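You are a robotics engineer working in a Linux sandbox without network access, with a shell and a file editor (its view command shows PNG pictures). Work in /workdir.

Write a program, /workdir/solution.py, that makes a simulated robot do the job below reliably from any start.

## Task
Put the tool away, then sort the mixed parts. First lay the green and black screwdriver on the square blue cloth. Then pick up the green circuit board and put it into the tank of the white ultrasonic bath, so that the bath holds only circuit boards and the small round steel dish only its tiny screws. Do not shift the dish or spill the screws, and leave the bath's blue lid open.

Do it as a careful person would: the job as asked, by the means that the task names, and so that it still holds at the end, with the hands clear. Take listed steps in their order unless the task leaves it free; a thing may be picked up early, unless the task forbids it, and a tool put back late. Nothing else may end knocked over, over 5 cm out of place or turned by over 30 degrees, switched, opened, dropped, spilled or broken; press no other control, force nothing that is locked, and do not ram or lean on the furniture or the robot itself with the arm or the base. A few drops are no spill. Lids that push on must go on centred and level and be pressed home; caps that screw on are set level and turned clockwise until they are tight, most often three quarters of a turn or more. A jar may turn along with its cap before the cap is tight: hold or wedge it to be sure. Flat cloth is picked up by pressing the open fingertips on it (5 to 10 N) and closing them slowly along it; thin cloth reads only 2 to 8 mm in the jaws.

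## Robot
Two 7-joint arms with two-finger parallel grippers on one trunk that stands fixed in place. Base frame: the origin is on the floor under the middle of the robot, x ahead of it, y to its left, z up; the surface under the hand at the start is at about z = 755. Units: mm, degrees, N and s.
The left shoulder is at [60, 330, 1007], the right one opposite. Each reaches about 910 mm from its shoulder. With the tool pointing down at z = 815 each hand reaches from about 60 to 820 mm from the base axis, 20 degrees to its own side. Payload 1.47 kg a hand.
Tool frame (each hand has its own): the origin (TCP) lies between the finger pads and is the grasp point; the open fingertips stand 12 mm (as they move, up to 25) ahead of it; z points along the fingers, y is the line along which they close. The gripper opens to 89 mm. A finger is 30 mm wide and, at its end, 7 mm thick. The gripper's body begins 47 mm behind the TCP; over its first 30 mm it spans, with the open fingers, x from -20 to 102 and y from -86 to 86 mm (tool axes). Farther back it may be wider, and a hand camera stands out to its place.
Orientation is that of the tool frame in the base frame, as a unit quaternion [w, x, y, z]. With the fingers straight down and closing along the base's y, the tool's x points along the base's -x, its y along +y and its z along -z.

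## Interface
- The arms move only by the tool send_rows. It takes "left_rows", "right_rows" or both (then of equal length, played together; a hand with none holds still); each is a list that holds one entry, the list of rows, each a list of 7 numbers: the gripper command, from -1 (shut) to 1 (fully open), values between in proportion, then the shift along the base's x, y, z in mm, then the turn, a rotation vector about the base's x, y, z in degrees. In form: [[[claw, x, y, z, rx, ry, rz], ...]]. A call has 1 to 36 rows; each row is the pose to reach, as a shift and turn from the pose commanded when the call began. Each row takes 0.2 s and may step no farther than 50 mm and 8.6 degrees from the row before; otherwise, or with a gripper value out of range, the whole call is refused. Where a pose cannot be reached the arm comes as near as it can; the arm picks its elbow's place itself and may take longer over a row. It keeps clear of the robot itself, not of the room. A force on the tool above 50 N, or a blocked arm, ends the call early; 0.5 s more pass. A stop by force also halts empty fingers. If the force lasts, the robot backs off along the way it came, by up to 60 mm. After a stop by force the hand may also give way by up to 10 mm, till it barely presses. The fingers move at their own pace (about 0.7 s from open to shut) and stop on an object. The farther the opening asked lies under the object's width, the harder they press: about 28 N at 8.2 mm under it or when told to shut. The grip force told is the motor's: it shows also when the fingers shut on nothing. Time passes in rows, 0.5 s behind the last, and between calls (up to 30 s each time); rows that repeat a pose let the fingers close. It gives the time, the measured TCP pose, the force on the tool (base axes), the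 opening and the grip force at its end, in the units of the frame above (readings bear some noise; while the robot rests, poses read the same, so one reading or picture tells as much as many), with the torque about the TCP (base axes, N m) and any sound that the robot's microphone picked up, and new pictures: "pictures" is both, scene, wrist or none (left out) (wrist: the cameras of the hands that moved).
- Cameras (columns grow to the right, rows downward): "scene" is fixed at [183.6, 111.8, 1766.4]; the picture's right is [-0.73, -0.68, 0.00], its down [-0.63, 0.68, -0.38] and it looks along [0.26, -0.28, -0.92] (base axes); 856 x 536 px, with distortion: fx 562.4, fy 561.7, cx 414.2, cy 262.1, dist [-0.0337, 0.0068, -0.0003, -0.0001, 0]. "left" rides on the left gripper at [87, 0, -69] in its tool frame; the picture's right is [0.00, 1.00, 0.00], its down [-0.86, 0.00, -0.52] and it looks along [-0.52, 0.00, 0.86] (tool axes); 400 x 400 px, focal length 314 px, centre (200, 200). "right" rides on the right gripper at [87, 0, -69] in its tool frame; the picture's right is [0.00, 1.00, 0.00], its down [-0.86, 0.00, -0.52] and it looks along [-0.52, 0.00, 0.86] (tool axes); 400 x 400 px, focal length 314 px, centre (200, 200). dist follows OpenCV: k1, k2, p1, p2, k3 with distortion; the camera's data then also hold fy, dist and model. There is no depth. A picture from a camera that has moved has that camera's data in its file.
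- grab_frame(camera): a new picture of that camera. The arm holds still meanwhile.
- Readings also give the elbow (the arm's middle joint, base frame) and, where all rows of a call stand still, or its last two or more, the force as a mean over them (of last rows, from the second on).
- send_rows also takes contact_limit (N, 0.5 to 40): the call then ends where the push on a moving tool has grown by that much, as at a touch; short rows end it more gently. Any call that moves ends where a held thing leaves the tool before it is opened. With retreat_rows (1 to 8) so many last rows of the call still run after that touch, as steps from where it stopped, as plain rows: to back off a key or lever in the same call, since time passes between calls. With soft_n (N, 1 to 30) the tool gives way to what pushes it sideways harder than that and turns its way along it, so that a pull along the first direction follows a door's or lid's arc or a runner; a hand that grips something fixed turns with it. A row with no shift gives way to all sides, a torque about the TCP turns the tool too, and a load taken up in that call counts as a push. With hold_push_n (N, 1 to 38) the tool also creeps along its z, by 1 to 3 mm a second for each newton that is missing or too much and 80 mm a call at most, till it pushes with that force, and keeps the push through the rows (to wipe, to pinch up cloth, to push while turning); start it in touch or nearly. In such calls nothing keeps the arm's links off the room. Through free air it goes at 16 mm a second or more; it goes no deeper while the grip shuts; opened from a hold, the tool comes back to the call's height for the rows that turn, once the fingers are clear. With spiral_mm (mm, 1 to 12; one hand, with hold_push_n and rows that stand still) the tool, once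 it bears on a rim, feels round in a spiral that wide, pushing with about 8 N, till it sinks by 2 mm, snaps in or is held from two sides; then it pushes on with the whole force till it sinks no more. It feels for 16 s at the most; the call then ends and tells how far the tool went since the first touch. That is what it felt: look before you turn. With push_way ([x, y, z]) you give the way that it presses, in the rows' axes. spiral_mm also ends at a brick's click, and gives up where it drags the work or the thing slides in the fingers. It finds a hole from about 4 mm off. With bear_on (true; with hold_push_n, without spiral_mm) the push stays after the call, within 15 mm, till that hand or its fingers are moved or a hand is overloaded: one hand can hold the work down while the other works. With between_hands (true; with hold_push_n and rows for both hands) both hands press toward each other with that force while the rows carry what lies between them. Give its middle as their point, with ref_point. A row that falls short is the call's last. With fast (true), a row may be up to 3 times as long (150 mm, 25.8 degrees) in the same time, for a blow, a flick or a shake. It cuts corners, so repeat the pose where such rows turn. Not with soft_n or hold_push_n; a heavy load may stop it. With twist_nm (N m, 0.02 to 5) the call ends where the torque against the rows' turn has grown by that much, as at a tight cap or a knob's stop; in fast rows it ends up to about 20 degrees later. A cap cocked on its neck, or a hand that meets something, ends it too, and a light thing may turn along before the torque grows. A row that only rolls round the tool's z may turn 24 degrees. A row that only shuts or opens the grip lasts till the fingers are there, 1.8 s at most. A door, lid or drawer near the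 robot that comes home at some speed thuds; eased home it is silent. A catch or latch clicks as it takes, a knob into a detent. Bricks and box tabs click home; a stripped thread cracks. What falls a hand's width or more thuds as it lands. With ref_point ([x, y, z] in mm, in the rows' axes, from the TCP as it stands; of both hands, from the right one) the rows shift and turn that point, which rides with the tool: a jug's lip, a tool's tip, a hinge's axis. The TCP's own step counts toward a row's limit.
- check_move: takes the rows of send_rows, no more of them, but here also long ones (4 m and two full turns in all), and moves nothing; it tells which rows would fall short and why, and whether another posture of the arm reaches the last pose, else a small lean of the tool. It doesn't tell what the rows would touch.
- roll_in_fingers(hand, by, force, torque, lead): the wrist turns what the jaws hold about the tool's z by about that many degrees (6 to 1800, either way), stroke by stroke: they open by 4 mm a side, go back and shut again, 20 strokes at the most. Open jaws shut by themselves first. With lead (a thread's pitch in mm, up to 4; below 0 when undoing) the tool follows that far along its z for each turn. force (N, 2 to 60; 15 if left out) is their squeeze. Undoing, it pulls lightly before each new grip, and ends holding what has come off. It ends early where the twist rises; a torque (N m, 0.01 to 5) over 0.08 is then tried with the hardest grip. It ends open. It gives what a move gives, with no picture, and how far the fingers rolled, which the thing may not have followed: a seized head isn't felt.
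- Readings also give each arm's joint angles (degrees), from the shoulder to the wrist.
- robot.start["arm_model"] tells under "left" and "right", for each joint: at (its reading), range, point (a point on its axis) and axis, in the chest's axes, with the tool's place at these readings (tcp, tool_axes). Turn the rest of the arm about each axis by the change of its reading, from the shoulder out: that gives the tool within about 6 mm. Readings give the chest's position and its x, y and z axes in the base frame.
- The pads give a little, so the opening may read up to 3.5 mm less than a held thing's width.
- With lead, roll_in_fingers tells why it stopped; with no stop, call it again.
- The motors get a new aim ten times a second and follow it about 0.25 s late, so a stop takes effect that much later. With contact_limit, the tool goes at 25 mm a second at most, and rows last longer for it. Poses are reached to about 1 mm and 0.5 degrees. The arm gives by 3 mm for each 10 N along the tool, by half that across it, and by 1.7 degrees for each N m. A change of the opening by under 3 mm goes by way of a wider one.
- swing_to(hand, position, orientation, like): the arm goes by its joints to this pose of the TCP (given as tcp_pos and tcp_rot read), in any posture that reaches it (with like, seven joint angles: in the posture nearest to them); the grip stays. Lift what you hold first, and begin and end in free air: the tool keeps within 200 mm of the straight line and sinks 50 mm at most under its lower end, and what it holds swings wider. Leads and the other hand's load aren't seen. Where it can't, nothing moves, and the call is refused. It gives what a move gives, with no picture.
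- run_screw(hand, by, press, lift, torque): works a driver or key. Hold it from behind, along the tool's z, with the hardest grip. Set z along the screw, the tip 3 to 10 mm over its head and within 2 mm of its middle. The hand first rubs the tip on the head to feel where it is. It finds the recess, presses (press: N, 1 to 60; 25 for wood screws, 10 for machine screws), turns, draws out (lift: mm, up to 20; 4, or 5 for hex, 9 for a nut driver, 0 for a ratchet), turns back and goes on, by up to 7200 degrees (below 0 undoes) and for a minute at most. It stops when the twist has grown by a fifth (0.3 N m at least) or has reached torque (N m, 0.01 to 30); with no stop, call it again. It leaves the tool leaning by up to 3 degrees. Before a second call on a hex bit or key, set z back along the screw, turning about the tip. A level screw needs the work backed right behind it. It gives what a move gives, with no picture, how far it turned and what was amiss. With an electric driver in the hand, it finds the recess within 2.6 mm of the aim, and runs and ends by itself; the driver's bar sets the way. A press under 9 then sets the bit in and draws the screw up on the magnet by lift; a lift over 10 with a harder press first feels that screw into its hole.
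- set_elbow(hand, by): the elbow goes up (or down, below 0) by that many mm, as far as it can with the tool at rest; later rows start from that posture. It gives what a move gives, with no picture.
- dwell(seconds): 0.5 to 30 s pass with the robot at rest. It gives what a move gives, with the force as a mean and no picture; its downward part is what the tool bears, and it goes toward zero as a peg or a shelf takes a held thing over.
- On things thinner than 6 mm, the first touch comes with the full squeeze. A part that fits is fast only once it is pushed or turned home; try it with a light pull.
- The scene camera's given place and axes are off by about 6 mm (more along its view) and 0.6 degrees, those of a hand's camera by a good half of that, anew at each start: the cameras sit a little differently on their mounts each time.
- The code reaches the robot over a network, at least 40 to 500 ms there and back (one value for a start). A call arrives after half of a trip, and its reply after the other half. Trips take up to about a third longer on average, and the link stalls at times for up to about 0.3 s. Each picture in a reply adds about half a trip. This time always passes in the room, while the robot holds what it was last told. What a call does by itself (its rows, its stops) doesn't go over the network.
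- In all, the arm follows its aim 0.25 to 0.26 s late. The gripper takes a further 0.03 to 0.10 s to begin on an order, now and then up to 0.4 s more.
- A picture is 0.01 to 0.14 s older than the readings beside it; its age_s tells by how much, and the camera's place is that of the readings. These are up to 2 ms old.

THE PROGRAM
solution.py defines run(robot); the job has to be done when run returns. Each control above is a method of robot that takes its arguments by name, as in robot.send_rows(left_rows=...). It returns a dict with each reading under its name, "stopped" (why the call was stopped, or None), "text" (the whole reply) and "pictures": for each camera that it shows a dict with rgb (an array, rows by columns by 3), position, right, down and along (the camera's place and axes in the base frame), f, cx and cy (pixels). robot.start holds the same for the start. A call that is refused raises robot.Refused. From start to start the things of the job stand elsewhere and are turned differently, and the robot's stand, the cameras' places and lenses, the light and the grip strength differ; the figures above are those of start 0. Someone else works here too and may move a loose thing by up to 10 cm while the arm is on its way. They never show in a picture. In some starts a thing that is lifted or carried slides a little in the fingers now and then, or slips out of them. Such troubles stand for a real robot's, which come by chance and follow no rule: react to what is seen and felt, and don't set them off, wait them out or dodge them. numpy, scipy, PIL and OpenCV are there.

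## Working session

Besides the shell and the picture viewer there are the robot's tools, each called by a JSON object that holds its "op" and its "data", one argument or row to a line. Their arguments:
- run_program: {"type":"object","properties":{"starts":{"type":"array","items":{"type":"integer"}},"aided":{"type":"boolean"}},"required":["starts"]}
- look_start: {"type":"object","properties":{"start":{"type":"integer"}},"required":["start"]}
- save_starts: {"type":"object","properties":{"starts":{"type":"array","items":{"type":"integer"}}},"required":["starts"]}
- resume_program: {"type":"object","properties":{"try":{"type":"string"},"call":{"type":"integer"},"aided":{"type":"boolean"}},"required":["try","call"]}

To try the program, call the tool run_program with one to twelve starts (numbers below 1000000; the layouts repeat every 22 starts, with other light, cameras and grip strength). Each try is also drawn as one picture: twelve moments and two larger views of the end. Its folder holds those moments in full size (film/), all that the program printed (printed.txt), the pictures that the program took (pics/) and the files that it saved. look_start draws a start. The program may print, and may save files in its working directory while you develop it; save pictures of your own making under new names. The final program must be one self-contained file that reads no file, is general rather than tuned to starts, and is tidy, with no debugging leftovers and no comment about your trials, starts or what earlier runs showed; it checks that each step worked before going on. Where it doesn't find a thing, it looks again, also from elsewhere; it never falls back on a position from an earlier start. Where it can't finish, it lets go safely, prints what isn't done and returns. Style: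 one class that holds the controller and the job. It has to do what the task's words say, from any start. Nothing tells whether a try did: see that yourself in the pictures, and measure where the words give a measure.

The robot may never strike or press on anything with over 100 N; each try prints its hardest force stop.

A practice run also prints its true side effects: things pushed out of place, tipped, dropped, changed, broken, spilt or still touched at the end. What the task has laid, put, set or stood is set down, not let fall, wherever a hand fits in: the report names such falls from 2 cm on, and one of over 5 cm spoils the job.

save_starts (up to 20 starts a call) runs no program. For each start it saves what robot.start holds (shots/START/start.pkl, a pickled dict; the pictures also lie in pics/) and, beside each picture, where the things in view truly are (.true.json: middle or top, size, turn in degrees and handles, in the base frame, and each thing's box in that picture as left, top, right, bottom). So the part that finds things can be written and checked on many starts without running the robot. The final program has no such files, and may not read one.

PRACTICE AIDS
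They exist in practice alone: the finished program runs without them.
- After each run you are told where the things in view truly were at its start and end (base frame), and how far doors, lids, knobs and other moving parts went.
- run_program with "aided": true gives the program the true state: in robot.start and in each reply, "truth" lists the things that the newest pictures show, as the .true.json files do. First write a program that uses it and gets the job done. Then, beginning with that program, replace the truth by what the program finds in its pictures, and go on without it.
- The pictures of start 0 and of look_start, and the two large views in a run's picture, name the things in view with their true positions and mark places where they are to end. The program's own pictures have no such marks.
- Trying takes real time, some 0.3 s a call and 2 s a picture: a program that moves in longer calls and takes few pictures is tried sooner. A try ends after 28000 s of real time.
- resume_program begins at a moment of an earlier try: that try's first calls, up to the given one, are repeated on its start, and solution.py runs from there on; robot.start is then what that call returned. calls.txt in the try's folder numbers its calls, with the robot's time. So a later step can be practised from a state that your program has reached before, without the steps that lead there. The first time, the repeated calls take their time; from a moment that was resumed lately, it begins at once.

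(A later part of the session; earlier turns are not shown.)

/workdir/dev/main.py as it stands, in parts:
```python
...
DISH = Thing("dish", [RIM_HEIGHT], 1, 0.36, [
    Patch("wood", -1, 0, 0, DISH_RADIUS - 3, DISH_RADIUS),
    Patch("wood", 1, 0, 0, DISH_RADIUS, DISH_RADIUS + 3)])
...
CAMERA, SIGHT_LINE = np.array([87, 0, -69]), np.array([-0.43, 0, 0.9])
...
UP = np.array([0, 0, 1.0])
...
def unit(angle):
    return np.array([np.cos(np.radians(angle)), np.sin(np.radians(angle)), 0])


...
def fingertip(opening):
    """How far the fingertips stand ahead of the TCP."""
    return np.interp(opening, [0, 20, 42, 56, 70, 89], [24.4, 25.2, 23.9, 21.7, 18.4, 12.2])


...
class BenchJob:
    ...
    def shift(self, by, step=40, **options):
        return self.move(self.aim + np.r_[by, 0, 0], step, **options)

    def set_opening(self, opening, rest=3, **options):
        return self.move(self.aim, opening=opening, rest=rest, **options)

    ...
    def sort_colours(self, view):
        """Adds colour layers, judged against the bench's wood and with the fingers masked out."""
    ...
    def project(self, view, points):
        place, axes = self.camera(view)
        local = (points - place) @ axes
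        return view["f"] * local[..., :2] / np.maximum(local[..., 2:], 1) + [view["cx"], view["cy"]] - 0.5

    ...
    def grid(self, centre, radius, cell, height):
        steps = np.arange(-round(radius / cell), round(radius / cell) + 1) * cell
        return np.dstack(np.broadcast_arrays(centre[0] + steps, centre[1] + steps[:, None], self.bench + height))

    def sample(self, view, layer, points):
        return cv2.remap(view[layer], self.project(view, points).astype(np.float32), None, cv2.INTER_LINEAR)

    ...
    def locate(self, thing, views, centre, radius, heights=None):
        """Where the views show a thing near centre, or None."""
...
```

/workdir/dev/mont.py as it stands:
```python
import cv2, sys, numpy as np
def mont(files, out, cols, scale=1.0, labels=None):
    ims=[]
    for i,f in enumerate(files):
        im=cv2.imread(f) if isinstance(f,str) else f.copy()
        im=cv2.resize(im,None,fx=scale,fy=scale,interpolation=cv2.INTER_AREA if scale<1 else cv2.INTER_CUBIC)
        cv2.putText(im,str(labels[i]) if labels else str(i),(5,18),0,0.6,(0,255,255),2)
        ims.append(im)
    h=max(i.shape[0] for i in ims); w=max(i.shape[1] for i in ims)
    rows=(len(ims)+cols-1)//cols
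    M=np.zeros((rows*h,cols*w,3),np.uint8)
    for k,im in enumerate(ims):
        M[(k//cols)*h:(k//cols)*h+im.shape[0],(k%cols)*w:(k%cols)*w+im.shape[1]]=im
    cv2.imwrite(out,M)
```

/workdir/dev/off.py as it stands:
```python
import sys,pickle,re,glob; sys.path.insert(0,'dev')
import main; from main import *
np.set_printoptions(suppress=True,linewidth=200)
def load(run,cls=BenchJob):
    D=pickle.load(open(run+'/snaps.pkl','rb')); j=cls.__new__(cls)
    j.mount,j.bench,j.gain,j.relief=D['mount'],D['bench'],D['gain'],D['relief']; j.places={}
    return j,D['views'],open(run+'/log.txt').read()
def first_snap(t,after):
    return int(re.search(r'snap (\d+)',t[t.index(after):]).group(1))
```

```bash
cd /workdir; cp dev/main.py dev/main_v1.py; python dev/sumlog.py 019; sed -n '/> pick_board/,/< pick_board/p' runs/019_start113/log.txt | awk '!/105[0-9] /' | cut -c1-140; grep "match dish" runs/019_start113/log.txt | tail -2; grep "< calib" runs/019_start113/log.txt
```

```text
019_start105 P-(280,-208,828,-23,0)w88.8 P+ L+ B- B+ T+843 | tank ['0.37'] bath [0.51, 0.53] 
019_start106 P+ L+ B- B+ T+837 | tank ['0.34'] bath [0.54, 0.53] 
019_start107 P-(320,-20,829,20,0)w88.8 P+ L+ B- B+ T+837 | tank ['0.45'] bath [0.51, 0.49] 
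019_start108 P+ L+ B- B+ T+837 | tank ['0.38'] bath [0.53, 0.55] 
019_start109 P+ L+ B- B+ T+837 | tank ['0.47'] bath [0.55, 0.52] 
019_start110 P+ L+ B- B+ T+837 | tank ['0.32'] bath [0.5, 0.48] 
019_start111 P+ L+ B- B+ T+840 | tank ['0.42'] bath [0.52, 0.49] 
019_start112 P+ L+ B- B+ T+837 | tank ['0.46'] bath [0.53, 0.55] 
019_start113 P+ L+ B- B+ T+838 | tank ['0.33'] bath [0.53, 0.51] 
019_start114 P-(362,-300,826,-80,0)w88.6 P+ L+ B- B+ T+837 | tank ['0.43'] bath [0.57, 0.56] 
 122.5 > pick_board_from_rim
 128.4  move [498  55 815  51   0] ok err [ 0.1  1.8  0.4 -0.2 -0.2] q [40 32  2 99 -2 49 -8] w 78.0 F [0.5, -0.3, 0.0]  
 128.4  snap 26
 128.4  match green board 1 [480.5  34.5 771.5] 141 16 0.51
 128.4  match dish 1 [478.   30.5 770.5] -5 15 0.6
 129.9  move [498  55 800  51   0] ok err [-0.1  0.9  0.5 -0.2 -0.2] q [ 41  33   0 100   0  47  -9] w 78.0 F [0.3, 0.6, 0.4]  
 131.1  move [498  55 800  51   0] ok err [ 0.1 -0.6 -0.3 -0.2 -0.2] q [ 41  33   0 100   0  47  -9] w 78.0 F [-0.6, -0.7, 0.2]  
 133.2  move [498  55 780  51   0] ok err [ 0.4 -0.3 -0.4 -0.2 -0.2] q [ 41  35   0 100   0  45  -9] w 78.0 F [-0.1, 0.4, -0.3]  
 134.8  move [498  55 780  51   0] ok err [ 0.4 -0.3 -0.3 -0.2 -0.2] q [ 41  35   0 100   0  45  -9] w 61.6 F [0.5, 1.4, -0.4]  
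 135.8  move [498  55 782  51   0] ok err [ 0.6 -0.3 -0.9 -0.2 -0.2] q [ 41  35   0 100   0  45  -9] w 61.6 F [0.6, 0.8, 0.4]  
 137.3  move [510  69 782  51   0] ok err [-0.7 -0.9 -0.6 -0.2 -0.2] q [41 38  0 95  0 47 -9] w 61.6 F [0.0, -0.1, -0.1]  
 138.5  move [510  69 780  51   0] ok err [-0.1 -1.  -0.9 -0.2 -0.2] q [41 38  0 95  0 47 -9] w 61.6 F [0.7, 0.4, -1.1]  
 140.0  move [510  69 780  51   0] ok err [-0.1 -1.1 -0.9 -0.2 -0.2] q [41 38  0 95  0 47 -9] w 73.6 F [1.3, -0.7, -0.9]  
 140.0 < pick_board_from_rim False 
 151.4 > pick_board_from_rim
 157.3  move [496  55 815  51   0] ok err [-0.6  1.2  0.9 -0.1 -0. ] q [ 40  32   2 100  -1  49  -8] w 77.7 F [-0.3, 0.3, 0.1]  
 157.3  snap 30
 157.3  match green board 1 [491.   47.4 771.5] 141 16 0.63
 157.3  match dish 1 [476.   30.5 770.5] -5 15 0.52
 158.9  move [496  55 800  51   0] ok err [-0.2  0.1  0.2 -0.1 -0. ] q [ 40  33   2 100  -1  47  -8] w 77.7 F [-0.7, 0.5, -0.4]  
 161.1  move [496  55 780  51   0] ok err [-0.1  1.4  0.8 -0.1 -0.1] q [ 42  35   0 100   0  45  -9] w 77.7 F [1.3, 1.0, -0.7]  
 162.2  move [496  55 780  51   0] ok err [ 0.3 -0.1 -0.1 -0.1 -0. ] q [ 41  35   0 100   0  44  -9] w 77.7 F [0.1, -0.1, -0.2]  
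 163.8  move [496  55 780  51   0] ok err [ 0.3 -0.1 -0.  -0.1 -0.1] q [ 41  35   0 100   0  44  -9] w 62.2 F [-0.1, 0.7, -0.1]  
 165.8  move [496  55 804  51   0] ok err [-0.8 -1.6 -0.9 -0.1 -0. ] q [ 41  32   0 101   0  47  -9] w 62.2 F [0.6, 0.5, -0.4]  
 165.8 < pick_board_from_rim True 
 200.4  match dish 3 [523.   64.5 770.5] -5 15 0.2
 208.7  match dish 3 [474.   31.  770.5] -5 15 0.75
  29.2 < calibrate True [ -2.8   2.8   3.9  -0.1  -0.2  -0.1 757.1]
  99.9 < calibrate True [ -3.    2.4   4.5  -0.   -0.1  -0.1 755.5]
```

```bash
cd /workdir; cat > dev/t10.py <<'E'
import sys; sys.path.insert(0,'dev')
from off import *
from mont import mont
ims=[];L=[]
for run in sorted(glob.glob('runs/01[789]_*')):
    j,V,t=load(run); k=first_snap(t,'> pick_board'); v=V[k]
    # finger inner edges in the near view against their predicted place
    R=np.array([v['right'],v['down'],v['along']]).T
    toolR=R@np.array([[0,1,0],[-.8572,0,-.515],[-.515,0,.8572]]); tcp=v['position']-toolR@CAMERA; w=v['opening']
    pts=np.array([[15,s*w/2,fingertip(w)] for s in(-1,1)])@toolR.T+tcp
    px=j.project(v,pts); g=(v['rgb']*j.gain).max(2)
    row=int(px[0,1])+8; prof=g[row-1:row+2].mean(0); e=[]
    for s,p in zip((-1,1),px):
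        c=int(p[0]); seg=prof[c-25:c+25]; d=np.diff(seg)*-s; e.append(c-25+np.argmax(d)+.5-p[0])
    dish=re.findall(r'match dish [137] \[(.*?)\] \S+ \S+ (\S+)',t); dish=[np.array(d.split()[:2],float) for d,s in dish if float(s)>.36]
    print(run[5:],j.mount.round(1),'edge err px',np.round(e,1),'mid mm %.1f'%(np.mean(e)*112/314),[tuple((d-dish[0]).round(1).tolist()) for d in dish[1:]])
    if run[-3:] in('113','112'):
        im=cv2.resize(v['rgb'][:,:,::-1],None,fx=2,fy=2,interpolation=cv2.INTER_CUBIC)
        for p in px: cv2.circle(im,tuple((p*2+.5).round().astype(int).tolist()),3,(0,0,255),-1)
        ims.append(im[300:]); L.append(run)
mont(ims,'dev/m1.png',2,1,L)
E
python dev/t10.py
```

```text
017_start100 [-0.1  4.8  0.1  0.2  0.   0.1] edge err px [-0.3 -0.9] mid mm -0.2 [(0.0, 0.0), (1.0, 2.0), (0.0, 0.0), (0.5, 1.5)]
017_start101 [-0.2  2.6  3.9 -0.   0.1 -0.2] edge err px [ 2.3 -0.5] mid mm 0.3 [(0.0, 0.0), (0.5, 0.5), (0.0, 0.0), (0.5, 0.0)]
018_start102 [ 0.2  4.5  5.3  0.1 -0.  -0.2] edge err px [ 0.9 -1.5] mid mm -0.1 [(0.0, 0.5), (0.0, 0.5), (0.0, 0.5), (-0.5, -0.5)]
018_start103 [ 3.6  2.  -1.3  0.   0.1  0.2] edge err px [ 2.  -1.5] mid mm 0.1 [(0.0, 0.5), (0.0, 0.5), (0.5, 0.0), (0.0, 0.0)]
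018_start104 [-2.2 -0.8  2.3  0.2 -0.  -0. ] edge err px [ 2.3 -3.4] mid mm -0.2 [(1.0, 0.5), (1.0, 1.0), (1.0, 0.5), (1.0, 0.0), (1.0, 0.0)]
019_start105 [-0.9  3.8  4.6  0.1 -0.1 -0. ] edge err px [-0.1 -2.9] mid mm -0.5 [(0.5, 0.5), (0.5, 0.5), (0.5, 0.0), (0.5, 0.0), (1.0, 0.5)]
019_start106 [ 0.2  0.3 -0.5  0.2 -0.   0. ] edge err px [ 2.  -0.2] mid mm 0.3 [(0.5, 0.0), (1.0, 0.0), (1.0, 0.0), (1.0, -0.5), (1.0, -1.5)]
019_start107 [-2.9  1.9  0.7 -0.   0.1 -0. ] edge err px [ 0.8 -3. ] mid mm -0.4 [(0.0, 0.5), (0.0, 1.5), (0.5, 0.5), (0.0, 1.0), (0.5, 0.5)]
019_start108 [-1.2 -1.  -1.4 -0.1 -0.   0.2] edge err px [ 1.  -0.7] mid mm 0.1 [(0.0, 0.0), (0.0, 1.0), (0.5, 0.0), (0.0, 0.5), (0.0, -0.5)]
019_start109 [ 3.1 -0.8  6.  -0.1  0.1  0.1] edge err px [ 2.7 -1.5] mid mm 0.2 [(0.5, 0.5), (0.5, 1.0), (0.5, 0.0), (0.5, 0.5), (0.5, 0.5)]
019_start110 [-2.2  1.8 -5.9  0.2  0.   0.1] edge err px [-0.  -1.1] mid mm -0.2 [(0.5, 0.5), (0.0, 0.5), (0.5, 0.0), (0.0, -0.5), (0.5, 0.0)]
019_start111 [ 1.4  1.2  2.9  0.3 -0.2  0.1] edge err px [ 2.7 -1.6] mid mm 0.2 [(-0.5, 0.0), (0.5, 1.0), (0.0, 0.0), (0.0, 0.0), (-0.5, -0.5)]
019_start112 [ 2.  -0.6 -6.3  0.4 -0.3  0.1] edge err px [ 2.9 -0.3] mid mm 0.5 [(-0.5, -0.5), (0.0, -0.5), (0.0, -0.5), (-0.5, -1.0), (0.0, -1.0)]
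019_start113 [-3.   2.4  4.5 -0.  -0.1 -0.1] edge err px [ 0.5 -3.1] mid mm -0.5 [(0.5, 0.5), (0.5, 0.5), (-1.5, 0.5), (-1.5, 0.5), (-3.5, 1.0)]
019_start114 [ 2.6  0.1  3.  -0.4  0.   0.2] edge err px [ 1.  -2.1] mid mm -0.2 [(0.0, 0.0), (0.5, 0.5), (0.5, 0.0), (0.5, 0.0), (0.5, 0.0)]
```

View /workdir/dev/m1.png

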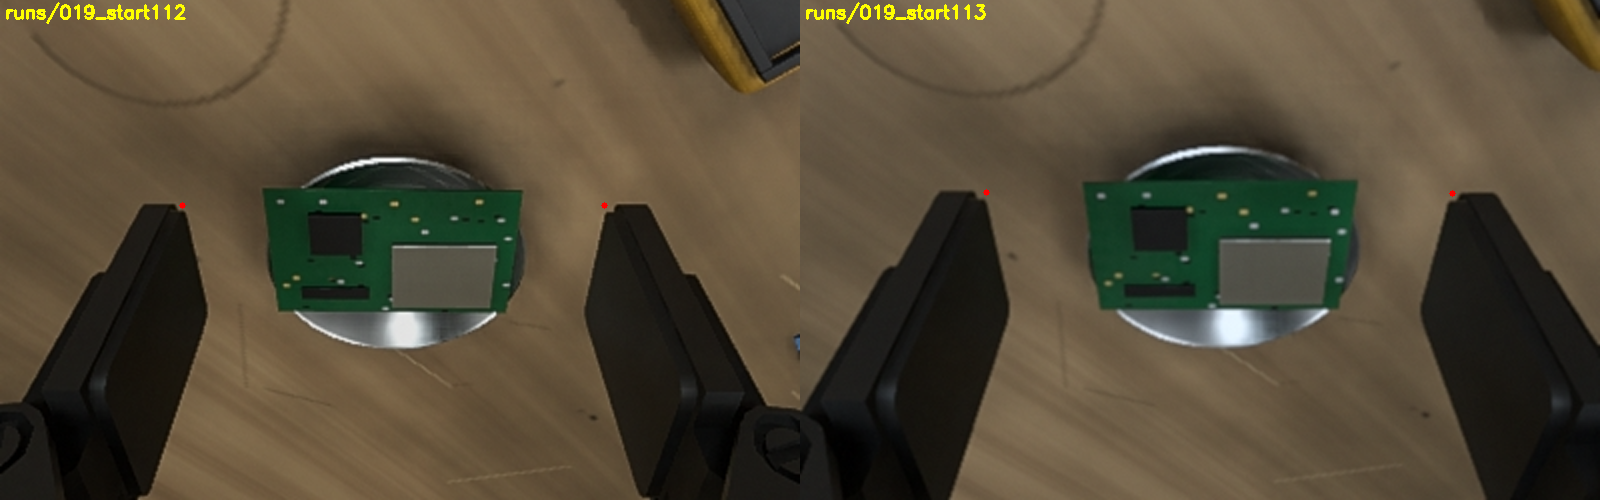

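```bash
cd /workdir; grep -n " 1[23][0-9]\.[0-9]" runs/019_start113/calls.txt | sed -n '6,22p' | cut -c1-130; cat > dev/x1.py <<'E'

import pickle
def run(robot):
    j=BenchJob(robot); j.opening=78; V=[]
    def rec(tag):
        rep=robot.grab_frame(camera='right'); t=rep.get('truth') or []
        if isinstance(t,dict): t=t.get('things',t)
        T={x['name']:x for x in t}; V.append((tag,rep['pictures']['right']['rgb']))
        print(tag,j.reading['right_tcp_pos'],j.reading['right_width'],[(T[k]['centre'],T[k]['yaw'],T[k]['tilt']) for k in('steel screw dish','green circuit board') if k in T])
    rec('start')
    for w in (70,66,63,60,56,50): j.set_opening(w); rec(str(w))
    j.shift(2.5*UP,2); rec('up')
    j.shift(18*unit(51),4); rec('out')
    pickle.dump(V,open('x.pkl','wb'))
E
cat dev/main.py dev/x1.py > solution.py
```

```text
87:87 124.4 s swing_to
88:88 125.6 s send_rows
89:89 128.4 s send_rows
90:90 128.4 s grab_frame
91:91 129.9 s send_rows
92:92 131.1 s send_rows
93:93 133.2 s send_rows
94:94 134.8 s send_rows
95:95 135.8 s send_rows
96:96 137.3 s send_rows
97:97 138.5 s send_rows
```

{"op": "resume_program", "data": {
  "try": "019_start113",
  "call": 93,
  "aided": true
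}}

```text
start 113: the program ran to its end; ended at 146 s after 17 calls; force stops 0; side effects: board is still touched; picture: runs/020_start113/film.png
truly, at the start (base frame, mm): green precision screwdriver middle [408.0, -345.0, 761.0], turned 98.0 degrees; blue cleaning cloth middle [622.0, -157.0, 756.0]; green circuit board middle [482.0, 35.0, 772.0], turned 141.0 degrees; ultrasonic bath middle [800.0, -90.0, 810.0], turned -90.0 degrees; blue bottle cap middle [645.0, -285.0, 938.0], turned -90.0 degrees; steel screw dish middle [480.0, 30.0, 763.0], turned 90.0 degrees; test button middle [600.0, 140.0, 775.0], slid to -0.0 (shut 0.0, open 2.0); battery tester middle [620.0, 100.0, 782.0], turned -90.0 degrees; distilled water bottle middle [645.0, -285.0, 849.0], turned -90.0 degrees; wireless charging pad middle [630.0, 250.0, 770.0], turned -90.0 degrees
truly, at the end (base frame, mm): green precision screwdriver middle [618.0, -156.0, 762.0], turned 134.0 degrees; blue cleaning cloth middle [622.0, -157.0, 756.0]; green circuit board middle [493.0, 48.0, 774.0], turned 141.0 degrees; ultrasonic bath middle [800.0, -90.0, 810.0], turned -90.0 degrees; steel screw dish middle [480.0, 30.0, 763.0], turned 90.0 degrees; test button middle [600.0, 140.0, 775.0], slid to -0.0 (shut 0.0, open 2.0); battery tester middle [620.0, 100.0, 782.0], turned -90.0 degrees; heat switch middle [722.0, 74.0, 790.0], turned to -12.0 degrees (shut -12.0, open 12.0); wireless charging pad middle [630.0, 250.0, 770.0], turned -90.0 degrees; screen warming plate middle [800.0, 140.0, 798.0], turned -90.0 degrees; bath start button middle [732.0, -145.0, 809.0], slid to -0.0 (shut 0.0, open 2.0); blue circuit board middle [800.0, -55.0, 810.0], turned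 90.0 degrees; top bench pedestal drawer middle [533.0, -130.0, 503.0], slid to 0.0 (shut 0.0, open 455.0); bonding press middle [633.0, 415.0, 777.0], turned -90.0 degrees; press lid middle [639.0, 415.0, 790.0], turned to -4.0 degrees (shut 0.0, open 110.0); distilled water bottle middle [645.0, -285.0, 849.0], turned -90.0 degrees
truly, parts that move: test button slides from 0 (shut) to 2 (open) mm: -0 at the start, -0 to -0 on the way, -0 at the end; press lid turns from 0 (shut) to 110 (open) degrees: -4 at the start, -4 to -4 on the way, -4 at the end; bath start button slides from 0 (shut) to 2 (open) mm: -0 at the start, -0 to -0 on the way, -0 at the end; uv start button slides from 0 (shut) to 2 (open) mm: -0 at the start, -0 to -0 on the way, -0 at the end; bath lid turns from 0 (shut) to 105 (open) degrees: 105 at the start, 105 to 105 on the way, 105 at the end; heat switch turns from -12 (shut) to 12 (open) degrees: -12 at the start, -12 to -12 on the way, -12 at the end; top bench pedestal drawer slides from 0 (shut) to 455 (open) mm: 0 at the start, 0 to 0 on the way, 0 at the end
start [498.7, 54.9, 779.3] 78.0 [([480.0, 30.0, 763.0], 90.0, 0), ([482.0, 35.0, 772.0], 141.0, 0)]
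70 [498.7, 54.9, 779.3] 69.8 [([480.0, 30.0, 763.0], 90.0, 0), ([482.0, 35.0, 772.0], 141.0, 0)]
66 [498.7, 54.9, 779.3] 66.1 [([480.0, 30.0, 763.0], 90.0, 0), ([482.0, 35.0, 772.0], 141.0, 0)]
63 [498.7, 54.9, 779.3] 62.8 [([480.0, 30.0, 763.0], 90.0, 0), ([482.0, 35.0, 772.0], 141.0, 0)]
60 [498.7, 54.9, 779.4] 61.7 [([480.0, 30.0, 763.0], 90.0, 0), ([482.0, 35.0, 772.0], 141.0, 0)]
56 [498.7, 54.9, 779.5] 61.6 [([480.0, 30.0, 763.0], 90.0, 0), ([482.0, 35.0, 772.0], 141.0, 0)]
50 [498.7, 54.9, 779.5] 61.6 [([480.0, 30.0, 763.0], 90.0, 0), ([482.0, 35.0, 772.0], 141.0, 0)]
up [498.9, 55.0, 782.0] 61.6 [([480.0, 30.0, 763.0], 90.0, 0), ([482.0, 34.0, 774.0], 141.0, 0)]
out [509.1, 68.7, 781.8] 61.6 [([480.0, 30.0, 763.0], 90.0, 0), ([493.0, 48.0, 774.0], 141.0, 0)]
```

```bash
cd /workdir; sed -i 's/    for w in (70,66,63,60,56,50): j.set_opening(w); rec(str(w))/    j.set_opening(50); rec("fast")/' dev/x1.py; cat dev/main.py dev/x1.py > solution.py
```

```text
(no output)
```

{"op": "resume_program", "data": {
  "try": "019_start113",
  "call": 93,
  "aided": true
}}

```text
start 113: the program ran to its end; ended at 139 s after 7 calls; force stops 0; side effects: board is still touched; picture: runs/021_start113/film.png
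truly, at the start (base frame, mm): green precision screwdriver middle [408.0, -345.0, 761.0], turned 98.0 degrees; blue cleaning cloth middle [622.0, -157.0, 756.0]; green circuit board middle [482.0, 35.0, 772.0], turned 141.0 degrees; ultrasonic bath middle [800.0, -90.0, 810.0], turned -90.0 degrees; blue bottle cap middle [645.0, -285.0, 938.0], turned -90.0 degrees; steel screw dish middle [480.0, 30.0, 763.0], turned 90.0 degrees; test button middle [600.0, 140.0, 775.0], slid to -0.0 (shut 0.0, open 2.0); battery tester middle [620.0, 100.0, 782.0], turned -90.0 degrees; distilled water bottle middle [645.0, -285.0, 849.0], turned -90.0 degrees; wireless charging pad middle [630.0, 250.0, 770.0], turned -90.0 degrees
truly, at the end (base frame, mm): green precision screwdriver middle [618.0, -156.0, 762.0], turned 134.0 degrees; blue cleaning cloth middle [622.0, -157.0, 756.0]; green circuit board middle [492.0, 48.0, 775.0], turned 141.0 degrees; ultrasonic bath middle [800.0, -90.0, 810.0], turned -90.0 degrees; steel screw dish middle [480.0, 30.0, 763.0], turned 90.0 degrees; test button middle [600.0, 140.0, 775.0], slid to -0.0 (shut 0.0, open 2.0); battery tester middle [620.0, 100.0, 782.0], turned -90.0 degrees; heat switch middle [722.0, 74.0, 790.0], turned to -12.0 degrees (shut -12.0, open 12.0); wireless charging pad middle [630.0, 250.0, 770.0], turned -90.0 degrees; screen warming plate middle [800.0, 140.0, 798.0], turned -90.0 degrees; bath start button middle [732.0, -145.0, 809.0], slid to -0.0 (shut 0.0, open 2.0); blue circuit board middle [800.0, -55.0, 810.0], turned 90.0 degrees; bonding press middle [633.0, 415.0, 777.0], turned -90.0 degrees; press lid middle [639.0, 415.0, 790.0], turned to -4.0 degrees (shut 0.0, open 110.0); distilled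 water bottle middle [645.0, -285.0, 849.0], turned -90.0 degrees; yellow mask brush middle [563.0, -319.0, 758.0], turned -92.0 degrees
truly, parts that move: test button slides from 0 (shut) to 2 (open) mm: -0 at the start, -0 to -0 on the way, -0 at the end; heat switch turns from -12 (shut) to 12 (open) degrees: -12 at the start, -12 to -12 on the way, -12 at the end; bath start button slides from 0 (shut) to 2 (open) mm: -0 at the start, -0 to -0 on the way, -0 at the end; press lid turns from 0 (shut) to 110 (open) degrees: -4 at the start, -4 to -4 on the way, -4 at the end
start [498.7, 54.9, 779.3] 78.0 [([480.0, 30.0, 763.0], 90.0, 0), ([482.0, 35.0, 772.0], 141.0, 0)]
fast [498.7, 54.9, 779.3] 61.4 [([480.0, 30.0, 763.0], 90.0, 0), ([482.0, 34.0, 772.0], 141.0, 0)]
up [498.7, 55.0, 781.2] 61.4 [([480.0, 30.0, 763.0], 90.0, 0), ([482.0, 35.0, 774.0], 141.0, 0)]
out [509.2, 68.4, 781.8] 61.4 [([480.0, 30.0, 763.0], 90.0, 0), ([492.0, 48.0, 775.0], 141.0, 0)]
```

```bash
cd /workdir; python - <<'E'
s=open('dev/x1.py').read()
a=s.index("    j.set_opening(50)"); b=s.index("    pickle.dump")
open('dev/x2.py','w').write(s[:a].replace('j.opening=78','j.opening=50')+"    j.shift(-2*UP,1); rec('down'); j.set_opening(74); rec('open'); j.shift(30*UP,40); rec('up')\n")
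E
cat dev/main.py dev/x2.py > solution.py
```

```text
(no output)
```

{"op": "resume_program", "data": {
  "try": "019_start113",
  "call": 96,
  "aided": true
}}

```text
start 113: the program ran to its end; ended at 143 s after 7 calls; force stops 0; side effects: none; picture: runs/022_start113/film.png
truly, at the start (base frame, mm): green precision screwdriver middle [408.0, -345.0, 761.0], turned 98.0 degrees; blue cleaning cloth middle [622.0, -157.0, 756.0]; green circuit board middle [482.0, 35.0, 772.0], turned 141.0 degrees; ultrasonic bath middle [800.0, -90.0, 810.0], turned -90.0 degrees; blue bottle cap middle [645.0, -285.0, 938.0], turned -90.0 degrees; steel screw dish middle [480.0, 30.0, 763.0], turned 90.0 degrees; test button middle [600.0, 140.0, 775.0], slid to -0.0 (shut 0.0, open 2.0); battery tester middle [620.0, 100.0, 782.0], turned -90.0 degrees; distilled water bottle middle [645.0, -285.0, 849.0], turned -90.0 degrees; wireless charging pad middle [630.0, 250.0, 770.0], turned -90.0 degrees
truly, at the end (base frame, mm): green precision screwdriver middle [618.0, -156.0, 762.0], turned 134.0 degrees; blue cleaning cloth middle [622.0, -157.0, 756.0]; green circuit board middle [493.0, 48.0, 772.0], turned 141.0 degrees; ultrasonic bath middle [800.0, -90.0, 810.0], turned -90.0 degrees; steel screw dish middle [480.0, 30.0, 763.0], turned 90.0 degrees; test button middle [600.0, 140.0, 775.0], slid to -0.0 (shut 0.0, open 2.0); battery tester middle [620.0, 100.0, 782.0], turned -90.0 degrees; heat switch middle [722.0, 74.0, 790.0], turned to -12.0 degrees (shut -12.0, open 12.0); wireless charging pad middle [630.0, 250.0, 770.0], turned -90.0 degrees; screen warming plate middle [800.0, 140.0, 798.0], turned -90.0 degrees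; bath start button middle [732.0, -145.0, 809.0], slid to -0.0 (shut 0.0, open 2.0); blue circuit board middle [800.0, -55.0, 810.0], turned 90.0 degrees; bonding press middle [633.0, 415.0, 777.0], turned -90.0 degrees; press lid middle [639.0, 415.0, 790.0], turned to -4.0 degrees (shut 0.0, open 110.0); distilled water bottle middle [645.0, -285.0, 849.0], turned -90.0 degrees; yellow mask brush middle [563.0, -319.0, 758.0], turned -92.0 degrees
truly, parts that move: test button slides from 0 (shut) to 2 (open) mm: -0 at the start, -0 to -0 on the way, -0 at the end; heat switch turns from -12 (shut) to 12 (open) degrees: -12 at the start, -12 to -12 on the way, -12 at the end; bath start button slides from 0 (shut) to 2 (open) mm: -0 at the start, -0 to -0 on the way, -0 at the end; press lid turns from 0 (shut) to 110 (open) degrees: -4 at the start, -4 to -4 on the way, -4 at the end
start [508.4, 68.8, 781.6] 61.6 [([480.0, 30.0, 763.0], 90.0, 0), ([492.0, 48.0, 774.0], 141.0, 0)]
down [509.8, 68.3, 779.3] 61.6 [([480.0, 30.0, 763.0], 90.0, 0), ([493.0, 48.0, 772.0], 141.0, 0)]
open [509.8, 68.3, 779.4] 73.4 [([480.0, 30.0, 763.0], 90.0, 0), ([493.0, 48.0, 772.0], 141.0, 0)]
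up [509.8, 67.8, 808.0] 73.4 [([480.0, 30.0, 763.0], 90.0, 0), ([493.0, 48.0, 772.0], 141.0, 0)]
```

```bash
cd /workdir; cat > dev/t11.py <<'E'
import sys; sys.path.insert(0,'dev')
from off import *
from mont import mont
j,V,t=load('runs/019_start113'); T={int(k):float(a) for a,k in re.findall(r'([\d.]+) +snap (\d+)',t)}
ims=[];L=[]
for k in range(19,len(V)):
    v=j.sort_colours(V[k]); p=j.locate(DISH,[v],np.array([478,30,0]),12)
    if p:
        print(k,T[k],p.centre[:2],round(float(p.score),2),end=' | ')
        pts=j.grid([478,30],50,.3,15); v['c']=v['rgb']; ims.append(j.sample(v,'c',pts)[::-1,:,::-1]); L.append('%d t%.0f'%(k,T[k]))
mont(ims[-10:],'dev/m1.png',5,1,L[-10:])
E
python dev/t11.py
```

```text
23 117.5 [478.   30.5] 0.62 | 24 120.0 [478.  31.] 0.66 | 25 122.5 [478.   30.5] 0.63 | 26 128.4 [478.   30.5] 0.6 | 27 145.1 [476.   30.5] 0.49 | 28 149.0 [476.   30.5] 0.49 | 29 151.4 [476.   30.5] 0.49 | 30 157.3 [476.   30.5] 0.52 | 34 203.5 [474.   31.5] 0.74 | 35 206.1 [474.  31.] 0.78 | 36 208.7 [474.5  31. ] 0.76 | 
```

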